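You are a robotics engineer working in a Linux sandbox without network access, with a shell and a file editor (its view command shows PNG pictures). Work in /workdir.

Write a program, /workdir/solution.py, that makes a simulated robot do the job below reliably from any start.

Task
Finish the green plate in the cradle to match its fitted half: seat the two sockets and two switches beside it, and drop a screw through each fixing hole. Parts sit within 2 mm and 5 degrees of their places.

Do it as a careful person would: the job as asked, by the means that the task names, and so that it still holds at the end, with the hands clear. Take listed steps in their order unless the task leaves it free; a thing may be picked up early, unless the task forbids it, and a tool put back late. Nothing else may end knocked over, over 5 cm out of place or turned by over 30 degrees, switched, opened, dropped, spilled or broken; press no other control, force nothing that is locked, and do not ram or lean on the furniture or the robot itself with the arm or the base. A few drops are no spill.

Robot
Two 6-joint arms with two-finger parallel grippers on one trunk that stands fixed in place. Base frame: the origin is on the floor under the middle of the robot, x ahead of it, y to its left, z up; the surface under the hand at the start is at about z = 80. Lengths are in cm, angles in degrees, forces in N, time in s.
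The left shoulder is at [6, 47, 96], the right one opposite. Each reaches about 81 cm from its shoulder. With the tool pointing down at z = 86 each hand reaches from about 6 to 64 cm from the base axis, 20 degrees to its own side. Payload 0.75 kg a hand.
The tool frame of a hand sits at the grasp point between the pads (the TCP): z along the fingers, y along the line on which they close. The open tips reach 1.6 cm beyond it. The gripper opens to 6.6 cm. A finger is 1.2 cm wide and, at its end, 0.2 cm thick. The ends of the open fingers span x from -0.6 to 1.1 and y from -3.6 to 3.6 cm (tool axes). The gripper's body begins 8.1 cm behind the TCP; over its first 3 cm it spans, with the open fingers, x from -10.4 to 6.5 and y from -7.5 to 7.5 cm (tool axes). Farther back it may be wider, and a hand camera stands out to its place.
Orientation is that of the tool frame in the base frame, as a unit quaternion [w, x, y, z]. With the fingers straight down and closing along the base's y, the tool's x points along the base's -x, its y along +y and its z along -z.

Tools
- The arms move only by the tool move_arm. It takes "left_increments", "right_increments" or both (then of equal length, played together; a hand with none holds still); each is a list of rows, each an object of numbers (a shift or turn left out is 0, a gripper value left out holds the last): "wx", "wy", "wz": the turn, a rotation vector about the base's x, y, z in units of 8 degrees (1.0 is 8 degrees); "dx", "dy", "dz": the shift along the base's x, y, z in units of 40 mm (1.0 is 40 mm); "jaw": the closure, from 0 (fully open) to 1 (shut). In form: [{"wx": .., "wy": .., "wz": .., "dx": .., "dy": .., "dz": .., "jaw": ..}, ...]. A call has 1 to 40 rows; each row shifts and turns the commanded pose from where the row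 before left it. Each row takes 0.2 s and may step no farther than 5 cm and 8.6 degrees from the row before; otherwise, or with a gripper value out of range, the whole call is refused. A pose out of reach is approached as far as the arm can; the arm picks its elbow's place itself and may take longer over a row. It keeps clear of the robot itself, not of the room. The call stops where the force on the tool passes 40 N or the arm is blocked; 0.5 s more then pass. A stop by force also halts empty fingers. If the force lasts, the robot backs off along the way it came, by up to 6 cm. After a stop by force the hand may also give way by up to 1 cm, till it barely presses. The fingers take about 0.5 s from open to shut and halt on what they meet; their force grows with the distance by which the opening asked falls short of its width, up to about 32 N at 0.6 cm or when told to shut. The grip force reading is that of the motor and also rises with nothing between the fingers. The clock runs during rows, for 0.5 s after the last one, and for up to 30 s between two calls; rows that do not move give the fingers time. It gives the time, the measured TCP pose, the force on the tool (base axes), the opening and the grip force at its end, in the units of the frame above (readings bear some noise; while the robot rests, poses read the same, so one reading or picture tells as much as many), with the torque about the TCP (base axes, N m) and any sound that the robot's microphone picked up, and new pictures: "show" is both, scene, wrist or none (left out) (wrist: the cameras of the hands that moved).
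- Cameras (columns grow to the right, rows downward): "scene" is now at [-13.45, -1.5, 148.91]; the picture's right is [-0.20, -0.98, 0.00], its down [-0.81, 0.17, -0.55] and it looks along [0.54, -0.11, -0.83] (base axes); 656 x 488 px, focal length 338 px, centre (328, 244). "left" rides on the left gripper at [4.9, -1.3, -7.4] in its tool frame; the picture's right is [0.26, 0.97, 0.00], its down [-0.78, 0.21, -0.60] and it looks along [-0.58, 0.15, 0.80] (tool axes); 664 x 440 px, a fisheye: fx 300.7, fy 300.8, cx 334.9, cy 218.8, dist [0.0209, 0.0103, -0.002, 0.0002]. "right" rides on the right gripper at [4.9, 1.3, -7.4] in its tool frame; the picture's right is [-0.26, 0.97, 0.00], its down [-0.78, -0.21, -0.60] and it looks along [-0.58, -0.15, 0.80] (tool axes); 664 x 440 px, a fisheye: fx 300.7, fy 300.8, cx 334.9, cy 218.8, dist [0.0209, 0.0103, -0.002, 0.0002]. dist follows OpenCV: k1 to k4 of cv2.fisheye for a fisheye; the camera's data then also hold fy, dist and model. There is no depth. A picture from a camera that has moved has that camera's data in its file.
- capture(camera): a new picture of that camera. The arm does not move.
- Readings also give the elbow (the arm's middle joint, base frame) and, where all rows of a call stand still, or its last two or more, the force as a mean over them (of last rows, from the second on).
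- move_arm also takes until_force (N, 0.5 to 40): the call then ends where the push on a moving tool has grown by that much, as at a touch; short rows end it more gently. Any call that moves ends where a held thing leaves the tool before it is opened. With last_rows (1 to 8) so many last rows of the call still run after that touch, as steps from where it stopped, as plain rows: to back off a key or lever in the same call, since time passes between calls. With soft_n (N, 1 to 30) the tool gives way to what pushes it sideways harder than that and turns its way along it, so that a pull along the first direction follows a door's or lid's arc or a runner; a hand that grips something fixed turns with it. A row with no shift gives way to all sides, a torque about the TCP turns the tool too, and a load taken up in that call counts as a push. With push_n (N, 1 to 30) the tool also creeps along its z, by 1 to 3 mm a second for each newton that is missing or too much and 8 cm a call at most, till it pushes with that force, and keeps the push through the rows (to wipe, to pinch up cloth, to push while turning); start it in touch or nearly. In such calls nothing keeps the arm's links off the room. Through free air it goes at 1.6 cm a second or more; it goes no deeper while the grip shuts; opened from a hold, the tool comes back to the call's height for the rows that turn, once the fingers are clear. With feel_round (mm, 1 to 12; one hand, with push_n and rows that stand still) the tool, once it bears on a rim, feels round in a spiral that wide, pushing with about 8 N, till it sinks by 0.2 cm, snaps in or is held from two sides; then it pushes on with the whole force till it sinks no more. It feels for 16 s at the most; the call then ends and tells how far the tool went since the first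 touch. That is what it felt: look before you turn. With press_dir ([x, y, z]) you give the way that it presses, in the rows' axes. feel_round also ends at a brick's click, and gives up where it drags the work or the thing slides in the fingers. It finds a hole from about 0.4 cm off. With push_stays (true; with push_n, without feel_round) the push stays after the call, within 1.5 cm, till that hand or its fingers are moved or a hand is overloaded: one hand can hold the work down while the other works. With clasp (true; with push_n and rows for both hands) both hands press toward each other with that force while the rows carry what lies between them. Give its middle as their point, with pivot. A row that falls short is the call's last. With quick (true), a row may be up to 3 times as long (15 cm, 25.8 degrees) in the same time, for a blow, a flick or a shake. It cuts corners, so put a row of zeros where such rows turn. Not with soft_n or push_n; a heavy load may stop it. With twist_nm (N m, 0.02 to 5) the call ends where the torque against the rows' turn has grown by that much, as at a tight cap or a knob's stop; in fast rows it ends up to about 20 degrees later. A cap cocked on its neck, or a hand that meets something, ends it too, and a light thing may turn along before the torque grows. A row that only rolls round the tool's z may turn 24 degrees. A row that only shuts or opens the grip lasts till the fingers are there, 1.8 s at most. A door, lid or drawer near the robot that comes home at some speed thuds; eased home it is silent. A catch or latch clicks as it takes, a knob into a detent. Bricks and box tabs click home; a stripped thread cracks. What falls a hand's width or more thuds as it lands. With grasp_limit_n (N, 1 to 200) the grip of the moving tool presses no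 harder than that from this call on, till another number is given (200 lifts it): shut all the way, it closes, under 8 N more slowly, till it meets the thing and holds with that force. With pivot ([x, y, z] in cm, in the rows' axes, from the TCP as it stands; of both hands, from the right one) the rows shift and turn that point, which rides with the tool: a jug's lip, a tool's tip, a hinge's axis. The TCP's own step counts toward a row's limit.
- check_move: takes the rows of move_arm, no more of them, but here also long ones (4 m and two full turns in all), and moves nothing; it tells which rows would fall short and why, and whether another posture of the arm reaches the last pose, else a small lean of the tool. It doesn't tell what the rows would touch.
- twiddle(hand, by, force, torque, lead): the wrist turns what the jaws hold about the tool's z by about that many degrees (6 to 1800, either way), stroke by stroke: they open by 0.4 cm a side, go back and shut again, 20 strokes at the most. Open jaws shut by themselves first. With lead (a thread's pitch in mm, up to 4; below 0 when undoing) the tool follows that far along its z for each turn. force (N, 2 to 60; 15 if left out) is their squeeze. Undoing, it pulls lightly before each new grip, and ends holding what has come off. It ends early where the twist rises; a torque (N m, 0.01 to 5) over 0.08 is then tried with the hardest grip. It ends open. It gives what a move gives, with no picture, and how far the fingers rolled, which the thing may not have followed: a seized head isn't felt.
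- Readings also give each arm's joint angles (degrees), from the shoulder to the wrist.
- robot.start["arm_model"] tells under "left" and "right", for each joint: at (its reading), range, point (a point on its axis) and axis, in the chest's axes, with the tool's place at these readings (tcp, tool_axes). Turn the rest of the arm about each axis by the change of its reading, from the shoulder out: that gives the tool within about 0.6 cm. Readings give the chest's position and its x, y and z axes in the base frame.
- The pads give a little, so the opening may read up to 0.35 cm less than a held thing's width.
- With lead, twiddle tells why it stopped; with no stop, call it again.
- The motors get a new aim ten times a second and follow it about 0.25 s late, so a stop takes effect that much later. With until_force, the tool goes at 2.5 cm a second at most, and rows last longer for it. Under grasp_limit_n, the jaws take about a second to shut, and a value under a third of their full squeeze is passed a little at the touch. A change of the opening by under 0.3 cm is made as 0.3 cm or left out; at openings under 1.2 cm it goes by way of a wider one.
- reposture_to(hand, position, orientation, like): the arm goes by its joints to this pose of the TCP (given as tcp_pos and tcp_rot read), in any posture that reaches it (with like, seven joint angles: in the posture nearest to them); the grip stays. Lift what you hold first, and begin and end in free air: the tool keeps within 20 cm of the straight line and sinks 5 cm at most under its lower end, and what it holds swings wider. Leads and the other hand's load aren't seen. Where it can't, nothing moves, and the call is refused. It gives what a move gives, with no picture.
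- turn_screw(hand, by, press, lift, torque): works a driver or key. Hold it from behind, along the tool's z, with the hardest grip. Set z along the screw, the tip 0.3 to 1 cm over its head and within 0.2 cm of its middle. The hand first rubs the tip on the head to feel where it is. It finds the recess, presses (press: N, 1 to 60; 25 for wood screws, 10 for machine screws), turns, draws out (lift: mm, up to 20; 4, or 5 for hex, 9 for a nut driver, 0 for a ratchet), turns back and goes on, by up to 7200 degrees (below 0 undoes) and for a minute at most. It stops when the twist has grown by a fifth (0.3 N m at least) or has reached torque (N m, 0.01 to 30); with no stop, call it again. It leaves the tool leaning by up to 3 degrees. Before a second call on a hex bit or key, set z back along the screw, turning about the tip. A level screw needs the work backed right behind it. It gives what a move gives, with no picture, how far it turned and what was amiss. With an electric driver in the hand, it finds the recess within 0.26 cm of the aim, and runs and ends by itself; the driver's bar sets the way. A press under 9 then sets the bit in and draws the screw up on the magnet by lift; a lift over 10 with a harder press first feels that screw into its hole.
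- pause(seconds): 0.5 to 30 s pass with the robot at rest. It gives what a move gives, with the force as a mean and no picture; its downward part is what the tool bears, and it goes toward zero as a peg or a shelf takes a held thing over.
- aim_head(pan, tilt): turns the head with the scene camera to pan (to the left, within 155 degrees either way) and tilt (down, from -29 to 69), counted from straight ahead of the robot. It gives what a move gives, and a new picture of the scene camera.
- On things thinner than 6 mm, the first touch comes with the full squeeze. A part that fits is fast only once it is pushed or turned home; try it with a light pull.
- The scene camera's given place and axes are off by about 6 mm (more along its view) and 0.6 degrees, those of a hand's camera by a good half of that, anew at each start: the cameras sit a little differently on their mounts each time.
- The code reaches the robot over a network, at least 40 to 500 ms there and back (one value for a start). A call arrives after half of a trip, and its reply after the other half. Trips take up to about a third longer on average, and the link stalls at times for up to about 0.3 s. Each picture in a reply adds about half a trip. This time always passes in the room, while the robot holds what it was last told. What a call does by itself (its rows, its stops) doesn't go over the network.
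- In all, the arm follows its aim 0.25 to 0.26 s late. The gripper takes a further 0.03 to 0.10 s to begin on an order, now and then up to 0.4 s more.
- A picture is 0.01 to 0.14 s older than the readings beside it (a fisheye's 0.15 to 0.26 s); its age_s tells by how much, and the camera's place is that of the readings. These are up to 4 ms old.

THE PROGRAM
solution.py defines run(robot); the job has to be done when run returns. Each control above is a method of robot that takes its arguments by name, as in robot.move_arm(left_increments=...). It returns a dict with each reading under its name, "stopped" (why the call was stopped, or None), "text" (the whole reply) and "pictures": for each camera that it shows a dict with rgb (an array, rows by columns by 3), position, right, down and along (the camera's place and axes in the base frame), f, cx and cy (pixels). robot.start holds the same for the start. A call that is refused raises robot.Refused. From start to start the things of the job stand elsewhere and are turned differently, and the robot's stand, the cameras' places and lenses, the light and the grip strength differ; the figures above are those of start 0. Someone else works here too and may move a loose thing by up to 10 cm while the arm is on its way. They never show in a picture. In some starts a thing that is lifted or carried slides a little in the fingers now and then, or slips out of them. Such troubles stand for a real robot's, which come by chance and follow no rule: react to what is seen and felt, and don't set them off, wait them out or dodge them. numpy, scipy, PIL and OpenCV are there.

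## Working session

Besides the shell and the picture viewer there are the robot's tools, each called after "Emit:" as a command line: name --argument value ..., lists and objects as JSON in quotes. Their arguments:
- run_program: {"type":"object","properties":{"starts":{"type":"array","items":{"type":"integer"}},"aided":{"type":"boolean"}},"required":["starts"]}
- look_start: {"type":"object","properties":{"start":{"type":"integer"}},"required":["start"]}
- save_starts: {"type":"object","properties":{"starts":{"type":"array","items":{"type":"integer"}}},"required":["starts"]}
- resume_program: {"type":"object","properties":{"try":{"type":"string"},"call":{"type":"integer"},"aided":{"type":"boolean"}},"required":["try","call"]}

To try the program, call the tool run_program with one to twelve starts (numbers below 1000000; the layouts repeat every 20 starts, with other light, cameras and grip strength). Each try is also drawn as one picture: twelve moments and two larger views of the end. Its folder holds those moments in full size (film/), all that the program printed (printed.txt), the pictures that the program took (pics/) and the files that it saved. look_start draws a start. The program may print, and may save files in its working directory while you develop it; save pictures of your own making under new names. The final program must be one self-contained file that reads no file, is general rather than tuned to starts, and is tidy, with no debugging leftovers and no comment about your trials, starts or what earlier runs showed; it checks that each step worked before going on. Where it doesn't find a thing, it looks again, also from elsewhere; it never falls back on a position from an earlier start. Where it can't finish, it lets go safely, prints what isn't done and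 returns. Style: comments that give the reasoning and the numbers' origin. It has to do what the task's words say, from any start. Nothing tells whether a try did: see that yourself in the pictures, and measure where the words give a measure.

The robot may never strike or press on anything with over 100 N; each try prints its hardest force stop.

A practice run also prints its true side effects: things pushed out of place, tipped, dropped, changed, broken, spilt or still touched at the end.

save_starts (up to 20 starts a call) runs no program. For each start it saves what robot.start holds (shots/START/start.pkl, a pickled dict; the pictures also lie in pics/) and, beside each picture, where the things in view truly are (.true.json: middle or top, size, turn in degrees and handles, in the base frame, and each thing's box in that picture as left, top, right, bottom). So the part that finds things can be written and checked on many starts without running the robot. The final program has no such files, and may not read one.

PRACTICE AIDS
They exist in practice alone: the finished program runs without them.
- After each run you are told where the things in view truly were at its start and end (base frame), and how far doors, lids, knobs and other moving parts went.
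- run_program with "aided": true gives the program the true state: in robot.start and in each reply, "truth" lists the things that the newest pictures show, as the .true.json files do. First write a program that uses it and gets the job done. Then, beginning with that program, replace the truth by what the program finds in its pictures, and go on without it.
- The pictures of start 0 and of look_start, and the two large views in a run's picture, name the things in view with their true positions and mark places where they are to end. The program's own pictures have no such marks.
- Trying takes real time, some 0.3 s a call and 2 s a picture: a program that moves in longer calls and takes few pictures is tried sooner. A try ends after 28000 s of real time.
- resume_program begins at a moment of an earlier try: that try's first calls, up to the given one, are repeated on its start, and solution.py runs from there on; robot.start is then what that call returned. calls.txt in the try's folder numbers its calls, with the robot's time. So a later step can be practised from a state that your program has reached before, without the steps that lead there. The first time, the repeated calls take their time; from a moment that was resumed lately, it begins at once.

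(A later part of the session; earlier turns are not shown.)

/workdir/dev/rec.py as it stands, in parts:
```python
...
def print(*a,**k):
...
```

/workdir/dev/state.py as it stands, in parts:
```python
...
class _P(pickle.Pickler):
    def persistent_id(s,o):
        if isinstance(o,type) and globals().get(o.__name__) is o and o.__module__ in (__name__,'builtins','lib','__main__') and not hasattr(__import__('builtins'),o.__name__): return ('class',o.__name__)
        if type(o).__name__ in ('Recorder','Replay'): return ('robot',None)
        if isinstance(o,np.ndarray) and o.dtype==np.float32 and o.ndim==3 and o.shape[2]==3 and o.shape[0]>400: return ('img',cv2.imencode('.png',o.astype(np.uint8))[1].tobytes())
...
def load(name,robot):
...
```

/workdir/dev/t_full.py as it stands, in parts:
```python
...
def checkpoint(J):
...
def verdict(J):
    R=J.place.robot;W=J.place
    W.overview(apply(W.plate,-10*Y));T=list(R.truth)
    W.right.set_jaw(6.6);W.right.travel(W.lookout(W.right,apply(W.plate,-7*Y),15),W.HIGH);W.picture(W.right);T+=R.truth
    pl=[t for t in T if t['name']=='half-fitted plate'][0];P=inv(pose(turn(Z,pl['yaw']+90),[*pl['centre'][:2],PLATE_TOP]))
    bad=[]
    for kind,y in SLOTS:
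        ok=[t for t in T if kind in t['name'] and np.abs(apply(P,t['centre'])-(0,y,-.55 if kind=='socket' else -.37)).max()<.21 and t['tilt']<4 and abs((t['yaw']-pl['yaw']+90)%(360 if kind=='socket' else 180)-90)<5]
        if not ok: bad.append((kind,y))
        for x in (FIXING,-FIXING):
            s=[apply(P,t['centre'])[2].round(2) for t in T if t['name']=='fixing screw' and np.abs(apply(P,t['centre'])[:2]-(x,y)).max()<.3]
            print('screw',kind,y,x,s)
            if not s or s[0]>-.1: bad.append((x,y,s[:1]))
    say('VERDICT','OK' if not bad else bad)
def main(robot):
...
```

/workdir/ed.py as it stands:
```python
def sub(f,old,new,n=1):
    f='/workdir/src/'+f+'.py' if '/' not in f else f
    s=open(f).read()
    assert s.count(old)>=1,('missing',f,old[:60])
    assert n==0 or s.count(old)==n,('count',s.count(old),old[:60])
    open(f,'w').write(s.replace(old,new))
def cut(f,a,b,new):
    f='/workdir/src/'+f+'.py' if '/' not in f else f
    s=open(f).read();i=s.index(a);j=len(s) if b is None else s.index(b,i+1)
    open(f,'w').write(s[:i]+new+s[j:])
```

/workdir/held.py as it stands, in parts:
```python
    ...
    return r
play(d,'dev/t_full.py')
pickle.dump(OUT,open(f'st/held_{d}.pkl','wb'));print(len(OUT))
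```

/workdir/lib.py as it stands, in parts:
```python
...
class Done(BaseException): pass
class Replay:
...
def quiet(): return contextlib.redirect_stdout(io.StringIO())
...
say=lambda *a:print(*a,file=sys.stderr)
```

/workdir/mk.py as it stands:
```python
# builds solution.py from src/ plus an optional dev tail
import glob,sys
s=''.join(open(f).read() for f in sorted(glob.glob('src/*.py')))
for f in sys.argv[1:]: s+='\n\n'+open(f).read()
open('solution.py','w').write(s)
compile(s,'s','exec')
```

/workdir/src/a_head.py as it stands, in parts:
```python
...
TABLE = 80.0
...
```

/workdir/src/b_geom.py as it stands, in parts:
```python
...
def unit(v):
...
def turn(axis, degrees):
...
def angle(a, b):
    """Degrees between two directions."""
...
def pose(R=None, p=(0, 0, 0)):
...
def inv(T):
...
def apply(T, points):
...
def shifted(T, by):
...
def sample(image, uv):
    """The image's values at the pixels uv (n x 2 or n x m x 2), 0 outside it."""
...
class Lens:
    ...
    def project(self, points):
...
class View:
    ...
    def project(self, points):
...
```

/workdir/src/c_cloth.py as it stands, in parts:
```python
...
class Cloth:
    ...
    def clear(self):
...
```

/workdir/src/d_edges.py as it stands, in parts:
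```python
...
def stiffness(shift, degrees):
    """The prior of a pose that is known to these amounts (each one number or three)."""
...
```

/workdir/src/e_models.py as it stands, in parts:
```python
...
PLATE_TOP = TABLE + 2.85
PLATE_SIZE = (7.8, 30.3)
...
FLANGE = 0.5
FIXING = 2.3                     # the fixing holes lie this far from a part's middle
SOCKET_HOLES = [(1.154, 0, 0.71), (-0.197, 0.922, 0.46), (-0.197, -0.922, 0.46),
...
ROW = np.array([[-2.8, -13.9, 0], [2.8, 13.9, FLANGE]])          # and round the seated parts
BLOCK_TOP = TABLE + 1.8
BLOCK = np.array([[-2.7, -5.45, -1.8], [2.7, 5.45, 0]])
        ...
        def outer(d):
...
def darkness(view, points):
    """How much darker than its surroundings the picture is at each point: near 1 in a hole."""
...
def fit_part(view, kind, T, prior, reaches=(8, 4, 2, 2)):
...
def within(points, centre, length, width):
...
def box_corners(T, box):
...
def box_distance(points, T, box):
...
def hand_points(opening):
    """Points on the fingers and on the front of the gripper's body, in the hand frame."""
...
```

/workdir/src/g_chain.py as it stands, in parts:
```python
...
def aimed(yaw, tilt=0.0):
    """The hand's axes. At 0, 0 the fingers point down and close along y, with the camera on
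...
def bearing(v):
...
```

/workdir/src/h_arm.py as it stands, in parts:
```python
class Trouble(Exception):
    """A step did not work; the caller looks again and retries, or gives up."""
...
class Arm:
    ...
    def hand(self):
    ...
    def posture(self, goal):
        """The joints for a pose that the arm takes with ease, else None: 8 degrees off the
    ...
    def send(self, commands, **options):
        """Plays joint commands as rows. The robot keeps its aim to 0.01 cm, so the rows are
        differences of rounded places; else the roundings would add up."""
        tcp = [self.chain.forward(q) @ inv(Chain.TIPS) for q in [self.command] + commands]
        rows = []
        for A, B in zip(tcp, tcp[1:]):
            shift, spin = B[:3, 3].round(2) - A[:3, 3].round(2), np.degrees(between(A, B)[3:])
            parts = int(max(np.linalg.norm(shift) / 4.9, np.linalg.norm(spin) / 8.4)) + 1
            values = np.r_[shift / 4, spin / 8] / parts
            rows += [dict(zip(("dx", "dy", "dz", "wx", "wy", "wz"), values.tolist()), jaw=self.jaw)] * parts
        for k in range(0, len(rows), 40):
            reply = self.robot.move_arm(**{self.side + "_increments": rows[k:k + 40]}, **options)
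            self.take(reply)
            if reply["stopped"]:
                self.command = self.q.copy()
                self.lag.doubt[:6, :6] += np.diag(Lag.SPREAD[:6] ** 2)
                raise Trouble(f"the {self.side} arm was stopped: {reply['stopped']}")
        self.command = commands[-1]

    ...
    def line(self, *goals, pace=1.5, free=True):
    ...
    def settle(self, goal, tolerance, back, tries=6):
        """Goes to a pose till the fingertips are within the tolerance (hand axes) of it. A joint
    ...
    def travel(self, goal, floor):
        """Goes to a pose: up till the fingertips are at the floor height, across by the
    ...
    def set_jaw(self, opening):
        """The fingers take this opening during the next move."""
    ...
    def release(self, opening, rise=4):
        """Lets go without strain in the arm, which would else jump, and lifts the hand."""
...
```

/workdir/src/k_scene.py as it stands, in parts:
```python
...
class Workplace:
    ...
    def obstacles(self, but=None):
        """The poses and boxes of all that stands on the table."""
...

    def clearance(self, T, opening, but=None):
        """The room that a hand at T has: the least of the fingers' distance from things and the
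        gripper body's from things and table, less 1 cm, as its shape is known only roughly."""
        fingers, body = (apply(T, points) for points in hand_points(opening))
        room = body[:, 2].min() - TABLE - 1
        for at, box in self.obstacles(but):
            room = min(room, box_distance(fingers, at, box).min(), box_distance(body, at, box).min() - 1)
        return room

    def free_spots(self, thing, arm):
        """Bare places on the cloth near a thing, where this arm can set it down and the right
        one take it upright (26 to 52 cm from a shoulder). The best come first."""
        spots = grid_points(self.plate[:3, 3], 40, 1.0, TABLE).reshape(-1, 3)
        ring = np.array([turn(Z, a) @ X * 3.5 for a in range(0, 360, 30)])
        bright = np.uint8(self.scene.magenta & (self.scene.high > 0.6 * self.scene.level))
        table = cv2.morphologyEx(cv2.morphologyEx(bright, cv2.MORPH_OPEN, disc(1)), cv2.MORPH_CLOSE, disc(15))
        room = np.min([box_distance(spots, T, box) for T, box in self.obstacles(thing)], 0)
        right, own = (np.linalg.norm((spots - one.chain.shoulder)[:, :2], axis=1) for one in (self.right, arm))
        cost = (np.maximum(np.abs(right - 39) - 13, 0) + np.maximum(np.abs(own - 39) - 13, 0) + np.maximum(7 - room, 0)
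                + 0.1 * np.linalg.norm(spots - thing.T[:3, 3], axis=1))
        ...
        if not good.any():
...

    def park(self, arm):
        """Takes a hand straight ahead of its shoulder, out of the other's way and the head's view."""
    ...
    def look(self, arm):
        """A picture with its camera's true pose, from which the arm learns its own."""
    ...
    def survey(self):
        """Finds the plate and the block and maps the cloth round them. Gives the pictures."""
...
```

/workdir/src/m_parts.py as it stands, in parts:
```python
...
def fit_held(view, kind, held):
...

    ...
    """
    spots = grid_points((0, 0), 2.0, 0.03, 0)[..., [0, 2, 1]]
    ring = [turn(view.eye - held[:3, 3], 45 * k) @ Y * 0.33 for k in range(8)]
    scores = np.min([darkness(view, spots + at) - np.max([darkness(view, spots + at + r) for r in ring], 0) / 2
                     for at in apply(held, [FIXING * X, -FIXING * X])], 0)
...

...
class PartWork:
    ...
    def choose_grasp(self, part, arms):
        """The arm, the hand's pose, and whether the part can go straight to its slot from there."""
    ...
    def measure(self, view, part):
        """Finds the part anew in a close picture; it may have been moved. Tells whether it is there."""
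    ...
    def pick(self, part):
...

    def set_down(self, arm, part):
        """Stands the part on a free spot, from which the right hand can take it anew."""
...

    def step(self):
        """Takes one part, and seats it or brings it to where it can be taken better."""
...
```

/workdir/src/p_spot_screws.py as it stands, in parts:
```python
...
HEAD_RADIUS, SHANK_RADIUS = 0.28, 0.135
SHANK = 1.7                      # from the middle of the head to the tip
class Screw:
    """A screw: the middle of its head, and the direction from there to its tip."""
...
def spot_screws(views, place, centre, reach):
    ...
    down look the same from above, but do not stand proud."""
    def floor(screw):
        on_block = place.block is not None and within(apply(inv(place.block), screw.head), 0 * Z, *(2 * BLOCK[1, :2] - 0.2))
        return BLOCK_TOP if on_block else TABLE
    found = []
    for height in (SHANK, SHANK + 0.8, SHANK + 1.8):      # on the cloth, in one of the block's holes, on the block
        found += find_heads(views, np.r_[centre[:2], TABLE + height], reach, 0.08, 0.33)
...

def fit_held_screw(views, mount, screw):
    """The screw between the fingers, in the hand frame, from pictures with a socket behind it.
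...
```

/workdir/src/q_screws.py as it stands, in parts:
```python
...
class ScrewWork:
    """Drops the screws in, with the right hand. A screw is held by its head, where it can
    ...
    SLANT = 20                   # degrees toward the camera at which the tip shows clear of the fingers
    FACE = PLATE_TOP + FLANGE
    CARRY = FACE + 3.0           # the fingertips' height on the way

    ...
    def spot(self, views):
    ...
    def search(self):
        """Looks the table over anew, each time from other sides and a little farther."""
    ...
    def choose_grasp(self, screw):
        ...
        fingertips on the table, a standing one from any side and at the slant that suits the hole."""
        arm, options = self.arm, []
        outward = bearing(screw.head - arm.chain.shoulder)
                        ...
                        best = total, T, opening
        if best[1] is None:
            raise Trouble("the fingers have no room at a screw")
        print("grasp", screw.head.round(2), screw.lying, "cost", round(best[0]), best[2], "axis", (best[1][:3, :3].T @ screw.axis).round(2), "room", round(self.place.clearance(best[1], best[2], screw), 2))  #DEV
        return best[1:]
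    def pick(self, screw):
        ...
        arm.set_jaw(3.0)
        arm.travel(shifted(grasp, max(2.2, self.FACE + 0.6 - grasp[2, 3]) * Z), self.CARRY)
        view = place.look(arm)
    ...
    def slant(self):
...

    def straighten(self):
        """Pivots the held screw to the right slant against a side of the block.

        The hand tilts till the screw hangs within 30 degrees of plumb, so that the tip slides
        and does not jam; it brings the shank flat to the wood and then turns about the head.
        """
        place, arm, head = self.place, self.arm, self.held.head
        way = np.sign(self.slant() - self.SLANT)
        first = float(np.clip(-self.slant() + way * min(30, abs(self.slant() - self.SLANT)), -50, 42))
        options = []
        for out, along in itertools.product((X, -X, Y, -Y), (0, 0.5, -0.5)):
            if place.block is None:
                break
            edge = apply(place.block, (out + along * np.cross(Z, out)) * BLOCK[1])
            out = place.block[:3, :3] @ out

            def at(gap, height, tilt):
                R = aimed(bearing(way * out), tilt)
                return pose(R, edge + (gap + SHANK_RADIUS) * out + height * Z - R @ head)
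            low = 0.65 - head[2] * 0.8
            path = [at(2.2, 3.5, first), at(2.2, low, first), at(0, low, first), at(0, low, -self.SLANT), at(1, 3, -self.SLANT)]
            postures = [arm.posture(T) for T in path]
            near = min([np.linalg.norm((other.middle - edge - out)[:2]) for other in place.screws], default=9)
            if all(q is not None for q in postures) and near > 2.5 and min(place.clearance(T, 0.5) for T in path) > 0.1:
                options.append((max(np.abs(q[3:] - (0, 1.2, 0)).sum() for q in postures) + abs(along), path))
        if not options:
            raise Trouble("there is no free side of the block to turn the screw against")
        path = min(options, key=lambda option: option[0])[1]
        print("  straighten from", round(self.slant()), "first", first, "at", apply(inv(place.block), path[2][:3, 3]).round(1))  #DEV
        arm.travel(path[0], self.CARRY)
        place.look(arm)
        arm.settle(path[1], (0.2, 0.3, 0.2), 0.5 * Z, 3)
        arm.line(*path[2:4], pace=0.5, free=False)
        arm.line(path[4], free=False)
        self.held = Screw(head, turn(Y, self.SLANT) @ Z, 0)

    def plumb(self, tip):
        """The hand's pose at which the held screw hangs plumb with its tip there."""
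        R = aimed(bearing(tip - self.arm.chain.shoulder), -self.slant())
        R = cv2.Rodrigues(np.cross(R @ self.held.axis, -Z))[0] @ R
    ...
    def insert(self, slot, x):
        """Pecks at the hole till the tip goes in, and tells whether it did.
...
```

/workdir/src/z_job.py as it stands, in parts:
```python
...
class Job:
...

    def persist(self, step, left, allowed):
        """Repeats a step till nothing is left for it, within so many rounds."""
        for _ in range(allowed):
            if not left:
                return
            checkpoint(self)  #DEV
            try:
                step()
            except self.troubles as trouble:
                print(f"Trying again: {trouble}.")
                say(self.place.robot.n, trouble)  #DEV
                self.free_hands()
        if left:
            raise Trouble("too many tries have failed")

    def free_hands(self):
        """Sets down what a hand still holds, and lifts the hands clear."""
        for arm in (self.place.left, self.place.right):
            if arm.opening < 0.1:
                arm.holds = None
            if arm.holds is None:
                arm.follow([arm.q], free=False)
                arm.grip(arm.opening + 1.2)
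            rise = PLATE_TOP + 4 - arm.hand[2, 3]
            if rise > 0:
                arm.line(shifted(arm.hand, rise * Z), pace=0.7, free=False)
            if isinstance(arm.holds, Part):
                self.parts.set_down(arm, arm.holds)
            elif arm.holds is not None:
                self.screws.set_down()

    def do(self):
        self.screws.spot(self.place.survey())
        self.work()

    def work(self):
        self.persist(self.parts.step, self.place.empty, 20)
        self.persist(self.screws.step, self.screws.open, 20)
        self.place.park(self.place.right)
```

View /workdir/m.png

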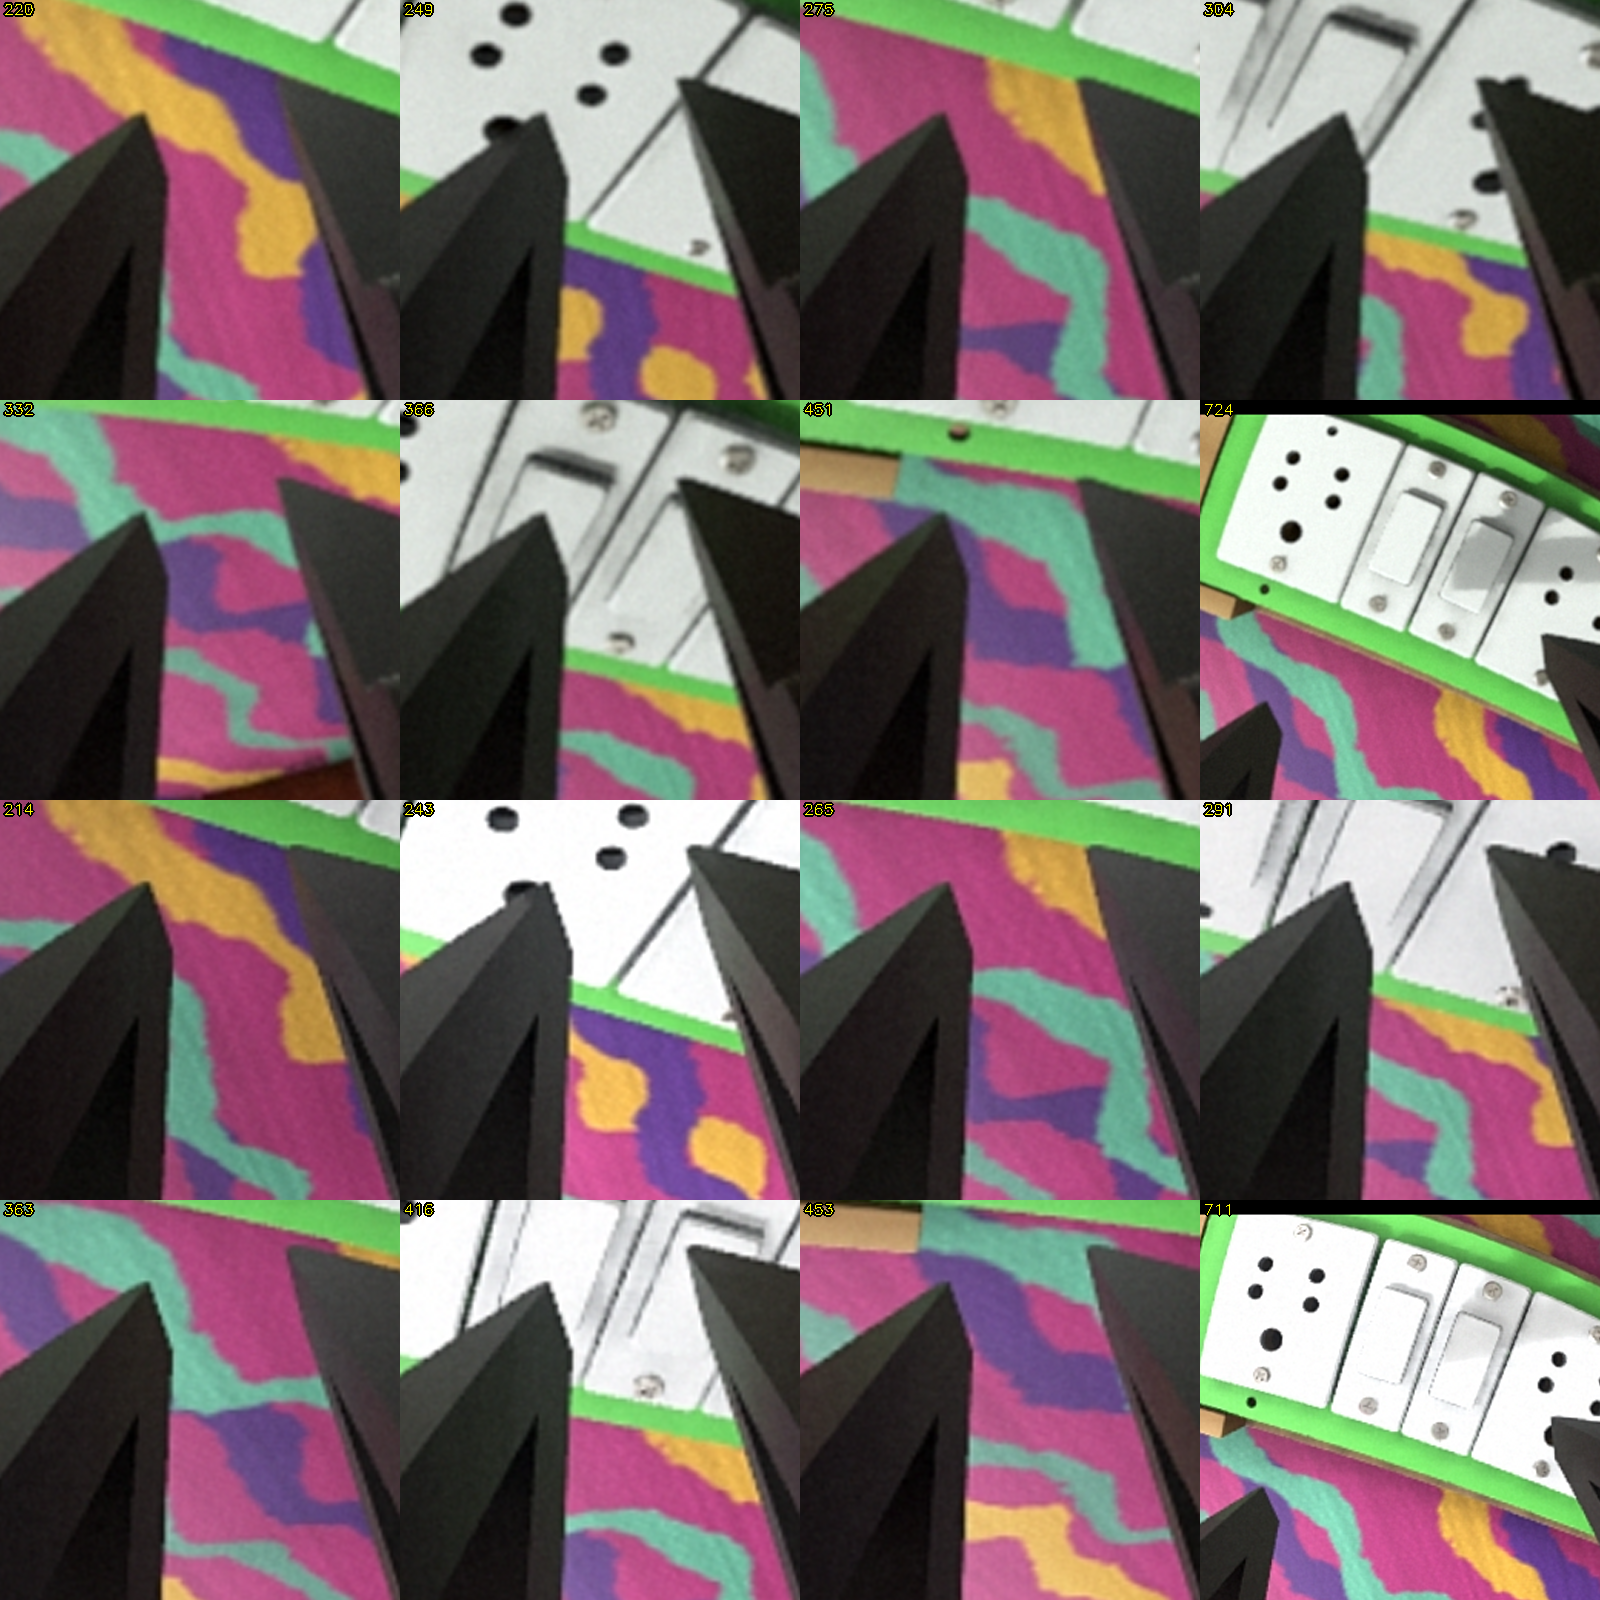

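```bash
cd /workdir && cat > e.py <<'E'
from ed import *
cut('k_scene','    def clearance','    def free_spots','''    def floor(self, point):
        """The height of the surface under a point."""
        on_plate = apply(inv(self.plate), point)
        if within(on_plate, 0 * Z, *(2 * ROW[1, :2])):
            return FACE
        if within(on_plate, 0 * Z, *PLATE_SIZE):
            return PLATE_TOP
        if self.block is not None and within(apply(inv(self.block), point), 0 * Z, *(2 * BLOCK[1, :2] - 0.2)):
            return BLOCK_TOP
        return TABLE

    def clearance(self, T, opening, but=None, floor=TABLE):
        """The room that a hand at T has: the least of the fingers' distance from what rises over the floor
        and the gripper body's from things and table, less 1 cm, as its shape is known only roughly."""
        fingers, body = (apply(T, points) for points in hand_points(opening))
        room = body[:, 2].min() - TABLE - 1
        for at, box in self.obstacles(but):
            room = min(room, box_distance(body, at, box).min() - 1)
            if box_corners(at, box)[:, 2].max() > floor + 0.25:
                room = min(room, box_distance(fingers, at, box).min())
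        return room

''')
sub('e_models','FIXING = 2.3 ','FACE = PLATE_TOP + FLANGE        # of a seated part\nFIXING = 2.3 ')
sub('q_screws','    FACE = PLATE_TOP + FLANGE\n','')
sub('q_screws','self.FACE','FACE',0)
cut('p_spot_screws','    def floor(screw):','    found = []\n    for height','')
sub('p_spot_screws','floor(screw)','place.floor(screw.head)',0)
cut('q_screws','        arm, options = self.arm, []','        if best[1] is None','''        arm, options, floor = self.arm, [], self.place.floor(screw.head)
        outward = bearing(screw.head - arm.chain.shoulder)
        yaws = bearing(screw.axis) + np.array([0, 180]) if screw.lying else outward + np.arange(-150, 151, 15)
        for yaw, tilt, aside in itertools.product(yaws, range(-30, 31, 10), (0.1, 0.3, -0.25, 0.4, -0.42)):
            for variant in (0, 12, -12) if screw.lying else (0.55, 0.3):
                R = aimed(yaw, tilt)
                if screw.lying:
                    R = turn(screw.axis, variant) @ R
                    T = pose(R, screw.head - aside * R[:, 0] - Z)
                    cost = 0.3 * angle(R.T @ screw.axis, turn(Y, self.SLANT) @ Z)
                else:
                    T = pose(R, screw.head - R @ (aside, 0, -variant))
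                    cost = abs(tilt + self.SLANT) + 15 * (tilt > 0) + abs(yaw - outward) / 15 + 60 * (0.55 - variant)
                T[2, 3] = max(T[2, 3], floor + 0.08 + 0.5 * abs(R[2, 0]) + 0.4 * abs(R[2, 1]))
                depth = -apply(inv(T), screw.head)[2]
                options.append((cost + 200 * max(0.2 - depth, 0) + 200 * max(abs(aside) - 0.2, 0), T))
        best = np.inf, None, None
        for cost, T in sorted(options, key=lambda option: option[0]):
            for opening, extra in ((1.6, 0), (1.25, 8)):
                if cost + extra < best[0]:
                    room = self.place.clearance(T, opening, screw, floor)
                    total = cost + extra + 150 * max(0.6 - room, 0)
                    if room > 0.02 and total < best[0] and all(arm.posture(shifted(T, h * Z)) is not None for h in (0, 4)):
                        best = total, T, opening
''')
cut('q_screws','    def straighten','    def plumb','''    def straighten(self):
        """Pivots the held screw to the right slant against a side of the block.

        The hand tilts till the screw points down at the wood, and sets the tip on it. The head
        then swings up about the tip, so that this need not slide, while the hand tilts back.
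        """
        place, arm, head = self.place, self.arm, self.held.head
        way = np.sign(self.slant() - self.SLANT)
        options = []
        for out, along, start in itertools.product((X, -X, Y, -Y), (0, 0.6, -0.6), (30, 40, 50, 58)):
            if place.block is None:
                break
            tip = apply(place.block, (out + along * np.cross(Z, out)) * BLOCK[1] + SHANK_RADIUS * out - 0.9 * Z)
            out = place.block[:3, :3] @ out

            def at(off_plumb, slant):
                R = aimed(bearing(way * out), way * off_plumb - slant)
                return pose(R, tip + turn(np.cross(Z, out), off_plumb) @ Z * (SHANK - SHANK_RADIUS) - R @ head)
            # The arm gives way by as much as 6 degrees of the swing.
            swing = [at(*pair) for pair in np.linspace((start, self.slant()), (12, self.SLANT - 6 * way), 4)]
            path = [shifted(swing[0], 0.9 * out + 3 * Z), shifted(swing[0], 0.7 * out), *swing, shifted(swing[-1], out + 2.5 * Z)]
            near = min([np.linalg.norm((other.middle - tip - out)[:2]) for other in place.screws], default=9)
            if near > 2.5 and min(place.clearance(T, 0.5) for T in path) > 0.1:
                postures = [arm.posture(T) for T in path]
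                if all(q is not None for q in postures):
                    strain = max(np.abs(q[3:] - (0, 1.2, 0)).sum() for q in postures)
                    options.append((strain + abs(along) + start / 20, path))
        if not options:
            raise Trouble("there is no free side of the block to turn the screw against")
        path = min(options, key=lambda option: option[0])[1]
        print("  straighten from", round(self.slant()), "tilt", round(angle(path[2][:3, 2], -Z)), "at", apply(inv(place.block), path[2][:3, 3]).round(1), len(options))  #DEV
        arm.travel(path[0], self.CARRY)
        place.look(arm)
        arm.settle(path[1], (0.2, 0.3, 0.2), 0.5 * Z, 3)
        arm.line(*path[2:-1], pace=0.8, free=False)
        arm.line(path[-1], free=False)
        self.held = Screw(head, turn(Y, self.SLANT) @ Z, 0)

''')
cut('q_screws','    def step(self)','    def set_down','''    def press_home(self, slot, x):
        """Taps a screw that has stuck on its way down with the shut fingers, by 2 N at a time."""
        arm = self.arm
        head = apply(self.place.plate, (x, slot[1], FLANGE + 0.25))
        T = pose(aimed(bearing(head - arm.chain.shoulder)), head)
        arm.set_jaw(0)
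        arm.travel(shifted(T, 2.2 * Z), self.CARRY)
        arm.settle(shifted(T, 1.5 * Z), (0.15, 0.08, 0.2), 0.5 * Z)
        for _ in range(6):
            height = arm.hand[2, 3] - head[2]
            if height > 0.15:
                arm.line(shifted(T, (height - 0.35) * Z), pace=0.12, free=False)
        arm.release(3.0, 2.5)

    def step(self):
        """Brings one screw into the next open hole; the standing ones go first, as they are in the way."""
        place, arm = self.place, self.arm
        if not place.screws:
            self.search()
        if not place.screws:
            raise Trouble("no loose screw is in view")
        self.pick(min(place.screws, key=lambda screw: screw.lying - screw.head[2] / 10 - min(screw.score, 0.5) * 10))
        slot, x = self.open[0]
        for _ in range(6):
            if not self.hangs_well():
                self.straighten()
            self.measure(slot)
            if self.hangs_well() and self.insert(slot, x):
                break
        else:
            raise Trouble("a screw does not go into its hole")
        arm.release(1.6, 2.5)
        state = hole_state(place.look(arm), place.plate, slot, x)
        if state == "stuck":
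            self.press_home(slot, x)
            state = hole_state(place.look(arm), place.plate, slot, x)
        if state == "empty":
            raise Trouble("the screw is not in its hole")
        self.open.pop(0)

''')
sub('q_screws','    def straighten','''    def hangs_well(self):
        """At less slant the head hides the tip; at more the picture does not tell the slant."""
        return -3 < self.slant() < 29

    def straighten''')
sub('p_spot_screws','def fit_held_screw','''def hole_state(view, plate, slot, x):
    """Whether a seated part's fixing hole is "empty" (a dark dot), "filled" (a grey disc as wide
    as a head, not only as hole or shank) or has a screw "stuck" in it. None if it is hidden."""
    seat = plate @ pose(None, (0, slot[1], FLANGE))
    at = apply(fit_part(view, slot[0], seat, stiffness((0.1, 0.1, 0.001), (0.01, 0.01, 1)), (5, 3, 2))[0], x * X)
    ring = at + np.array([turn(Z, a) @ X * 0.3 for a in range(0, 360, 30)])
    if sample(view.free, view.project(ring)).min() < 1:
        return None
    across = unit(np.cross(Z, at - view.eye))
    steps = np.arange(-0.4, 0.41, 0.02)
    profile = np.max([darkness(view, at + np.outer(steps, across) + h * Z) for h in (0, 0.05, 0.1, 0.15, 0.2)], 0)
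    width = np.ptp(steps[profile >= 0.35 * profile.max()])
    middle, around = darkness(view, [at])[0], darkness(view, ring).max()
    print("  state", slot[1], x, "middle", round(float(middle), 2), "around", round(float(around), 2), "width", round(width, 2))  #DEV
    if middle > 0.4 and around < 0.4 * middle:
        return "empty"
    return "filled" if width > 0.44 else "stuck"


def fit_held_screw''')
sub('m_parts','''    ring = [turn(view.eye - held[:3, 3], 45 * k) @ Y * 0.33 for k in range(8)]
''','''    ring = [held[:3, :3] @ turn(Z, 45 * k) @ X * 0.38 for k in range(8)]
''')
cut('z_job','    def persist',None,'''    def persist(self, step, left, allowed):
        """Repeats a step till nothing is left for it, or it has failed so often."""
        for _ in range(3 * allowed):
            if not left:
                return
            checkpoint(self)  #DEV
            try:
                step()
            except self.troubles as trouble:
                say(self.place.robot.n, str(trouble)[-75:])  #DEV
                self.free_hands()
                allowed -= 1
                if allowed == 0:
                    raise
                print(f"Trying again: {trouble}.")
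        raise Trouble("the work does not get on")

    def free_hands(self):
        """Sets down what a hand still holds, and lifts the hands clear."""
        for arm in (self.place.left, self.place.right):
            if arm.opening < 0.1:
                arm.holds = None
            rise = PLATE_TOP + 3 - arm.hand[2, 3]
            if arm.holds is None and arm.jaw == 1:
                arm.release(arm.opening + 1.2, max(rise, 0.5))
            elif rise > 0:
                arm.line(shifted(arm.hand, rise * Z), pace=0.7, free=False)
            try:
                if isinstance(arm.holds, Part):
                    self.parts.set_down(arm, arm.holds)
                elif arm.holds is not None:
                    self.screws.set_down()
            except self.troubles as trouble:
                print(f"Letting go: {trouble}.")
                say(self.place.robot.n, "letting go", str(trouble)[-75:])  #DEV
                arm.release(arm.opening + 1.2)

    def do(self):
        self.screws.spot(self.place.survey())
        self.work()

    def work(self):
        self.persist(self.parts.step, self.place.empty, 5)
        self.persist(self.screws.step, self.screws.open, 5)
        self.place.park(self.place.right)
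''')
sub('h_arm','''was stopped: {reply['stopped']}")''','''{reply['stopped'].split(';')[0]}")''')
E
python3 e.py
cat > t.py <<'E'
exec(open('lib.py').read())
__name__='lib'
exec(open('dev/state.py').read())
R=Replay('018_start21')
W,ST,pl=load('st/s21.pkl',R)
S=ScrewWork(W);t=time.time();S.spot(W.cloth.views);print(time.time()-t)
for s in list(W.screws):
    t=time.time()
    try: S.choose_grasp(s)
    except Trouble as e: print(e,apply(inv(W.block),s.head))
    print(apply(inv(W.block),s.head),round(time.time()-t,1))
def stop(*a,**k): raise Done()
W.right.travel=stop
for sl,hd in ((85,(0.1,0,-.2)),(-85,(.3,0,-.2)),(-85,(.35,0,.06)),(-10,(.1,0,-.5)),(40,(.1,0,-.5))):
    S.held=Screw(np.array(hd),turn(Y,sl)@Z,0);t=time.time()
    try: S.straighten()
    except (Done,Trouble) as e: print(repr(e),time.time()-t)
E
python3 t.py
```

```text
Traceback (most recent call last):
  File "/workdir/t.py", line 6, in <module>
    S=ScrewWork(W);t=time.time();S.spot(W.cloth.views);print(time.time()-t)
                                 ~~~~~~^^^^^^^^^^^^^^^
  File "/workdir/src/q_screws.py", line 19, in spot
    place.screws = spot_screws(views, place, apply(place.plate, (-1, -21, 0)), 28)
                   ~~~~~~~~~~~^^^^^^^^^^^^^^^^^^^^^^^^^^^^^^^^^^^^^^^^^^^^^^^^^^^^
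  File "/workdir/src/p_spot_screws.py", line 66, in spot_screws
    found = [focused(views, screw) for screw, inland in zip(found, place.cloth.inland([screw.middle for screw in found]))
                                                                   ~~~~~~~~~~~~~~~~~~^^^^^^^^^^^^^^^^^^^^^^^^^^^^^^^^^^^
  File "/workdir/src/c_cloth.py", line 130, in inland
    magenta = cv2.erode(np.uint8(self.sum < -0.3 * self.weight), disc(2))
                                            ~~~~~^~~~~~~~~~~~~
TypeError: unsupported operand type(s) for *: 'float' and 'NoneType'
```

```bash
cd /workdir && sed -i 's/^S=ScrewWork(W)/W.cloth.repaint();S=ScrewWork(W)/' t.py && python3 t.py
```

```text
Traceback (most recent call last):
  File "/workdir/t.py", line 6, in <module>
    W.cloth.repaint();S=ScrewWork(W);t=time.time();S.spot(W.cloth.views);print(time.time()-t)
    ~~~~~~~~~~~~~~~^^
  File "/workdir/src/c_cloth.py", line 223, in repaint
    self.paint(view)
    ~~~~~~~~~~^^^^^^
  File "/workdir/src/c_cloth.py", line 114, in paint
    inside = np.pad(view.is_cloth[1:-1, 1:-1].astype(np.uint8), 1)
                    ~~~~~~~~~~~~~^^^^^^^^^^^^
TypeError: 'NoneType' object is not subscriptable
```

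```bash
cd /workdir && cat >> lib.py <<'E'
def surveyed(d):
    global R,J,W
    R=Replay(d);J=Job(R);W=J.place
    with quiet(): V=W.survey();J.screws.spot(V)
    return V
E
cat > t.py <<'E'
exec(open('lib.py').read())
surveyed('018_start21');S=J.screws
for s in list(W.screws):
    t=time.time()
    try: S.choose_grasp(s)
    except Trouble as e: print(e,apply(inv(W.block),s.head))
    print(apply(inv(W.block),s.head),round(time.time()-t,1))
def stop(*a,**k): raise Done()
W.right.travel=stop
for sl,hd in ((85,(0.1,0,-.2)),(-85,(.3,0,-.2)),(-85,(.35,0,.06)),(-10,(.1,0,-.5)),(40,(.1,0,-.5))):
    S.held=Screw(np.array(hd),turn(Y,sl)@Z,0);t=time.time()
    try: S.straighten()
    except (Done,Trouble) as e: print(repr(e),time.time()-t)
E
python3 t.py
```

```text
grasp [ 23.65 -46.11  81.55] False cost 45 1.6 axis [-0.17  0.    0.98] room 4.05
[-11.012  -4.53   -0.25 ] 4.0
grasp [ 29.15 -42.25  81.65] False cost 2 1.6 axis [0.34 0.   0.94] room 1.78
[-5.558 -0.604 -0.15 ] 0.1
grasp [ 29.36 -36.7   81.65] False cost 2 1.6 axis [0.34 0.   0.94] room 1.87
[-5.415  4.948 -0.15 ] 0.1
grasp [ 36.32 -43.23  82.5 ] False cost 1 1.6 axis [0.34 0.   0.94] room 0.08
[ 1.623 -1.497  0.7  ] 0.1
grasp [ 31.95 -38.75  81.7 ] False cost 191 1.6 axis [-0.17  0.    0.98] room 0.03
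[-2.801  2.93  -0.1  ] 1.8
grasp [ 36.37 -40.43  82.5 ] False cost 0 1.6 axis [0.34 0.   0.94] room 0.08
[1.639 1.303 0.7  ] 0.1
grasp [ 36.4  -37.63  82.5 ] False cost 0 1.6 axis [0.34 0.   0.94] room 0.08
[1.635 4.103 0.7  ] 0.1
grasp [ 39.14 -45.39  80.28] True cost 60 1.25 axis [-1.   -0.    0.09] room 0.58
[ 4.473 -3.622 -1.52 ] 0.1
  straighten from 85 tilt 45 at [ 0.  -6.8  0.2] 15
Done() 0.8053650856018066
  straighten from -85 tilt 35 at [ 0.  -6.7 -0.2] 9
Done() 0.46360135078430176
  straighten from -85 tilt 35 at [ 0.   6.5 -0. ] 10
Done() 0.5263721942901611
  straighten from -10 tilt 20 at [0.  6.1 0. ] 18
Done() 0.9374229907989502
  straighten from 40 tilt 10 at [ 3.8 -0.  -0. ] 24
Done() 0.9316926002502441
```

```bash
cd /workdir && python3 - <<'E'
from ed import *
sub('q_screws','floor + 0.08 + 0.5','floor + (0.06 if screw.lying else 0.18) + 0.5')
sub('q_screws','best[2], screw), 2))','best[2], screw, floor), 2))')
sub('dev/t_full.py',"say('VERDICT','OK' if not bad else bad)","say('VERDICT','OK' if not bad else (len(bad),bad[:2]))")
E
python3 mk.py dev/state.py dev/rec.py dev/t_full.py; df -h /workdir | tail -1; du -sh runs
```

```text
/dev/vda        252G  3.2G   79G   4% /
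1.3G	runs
```

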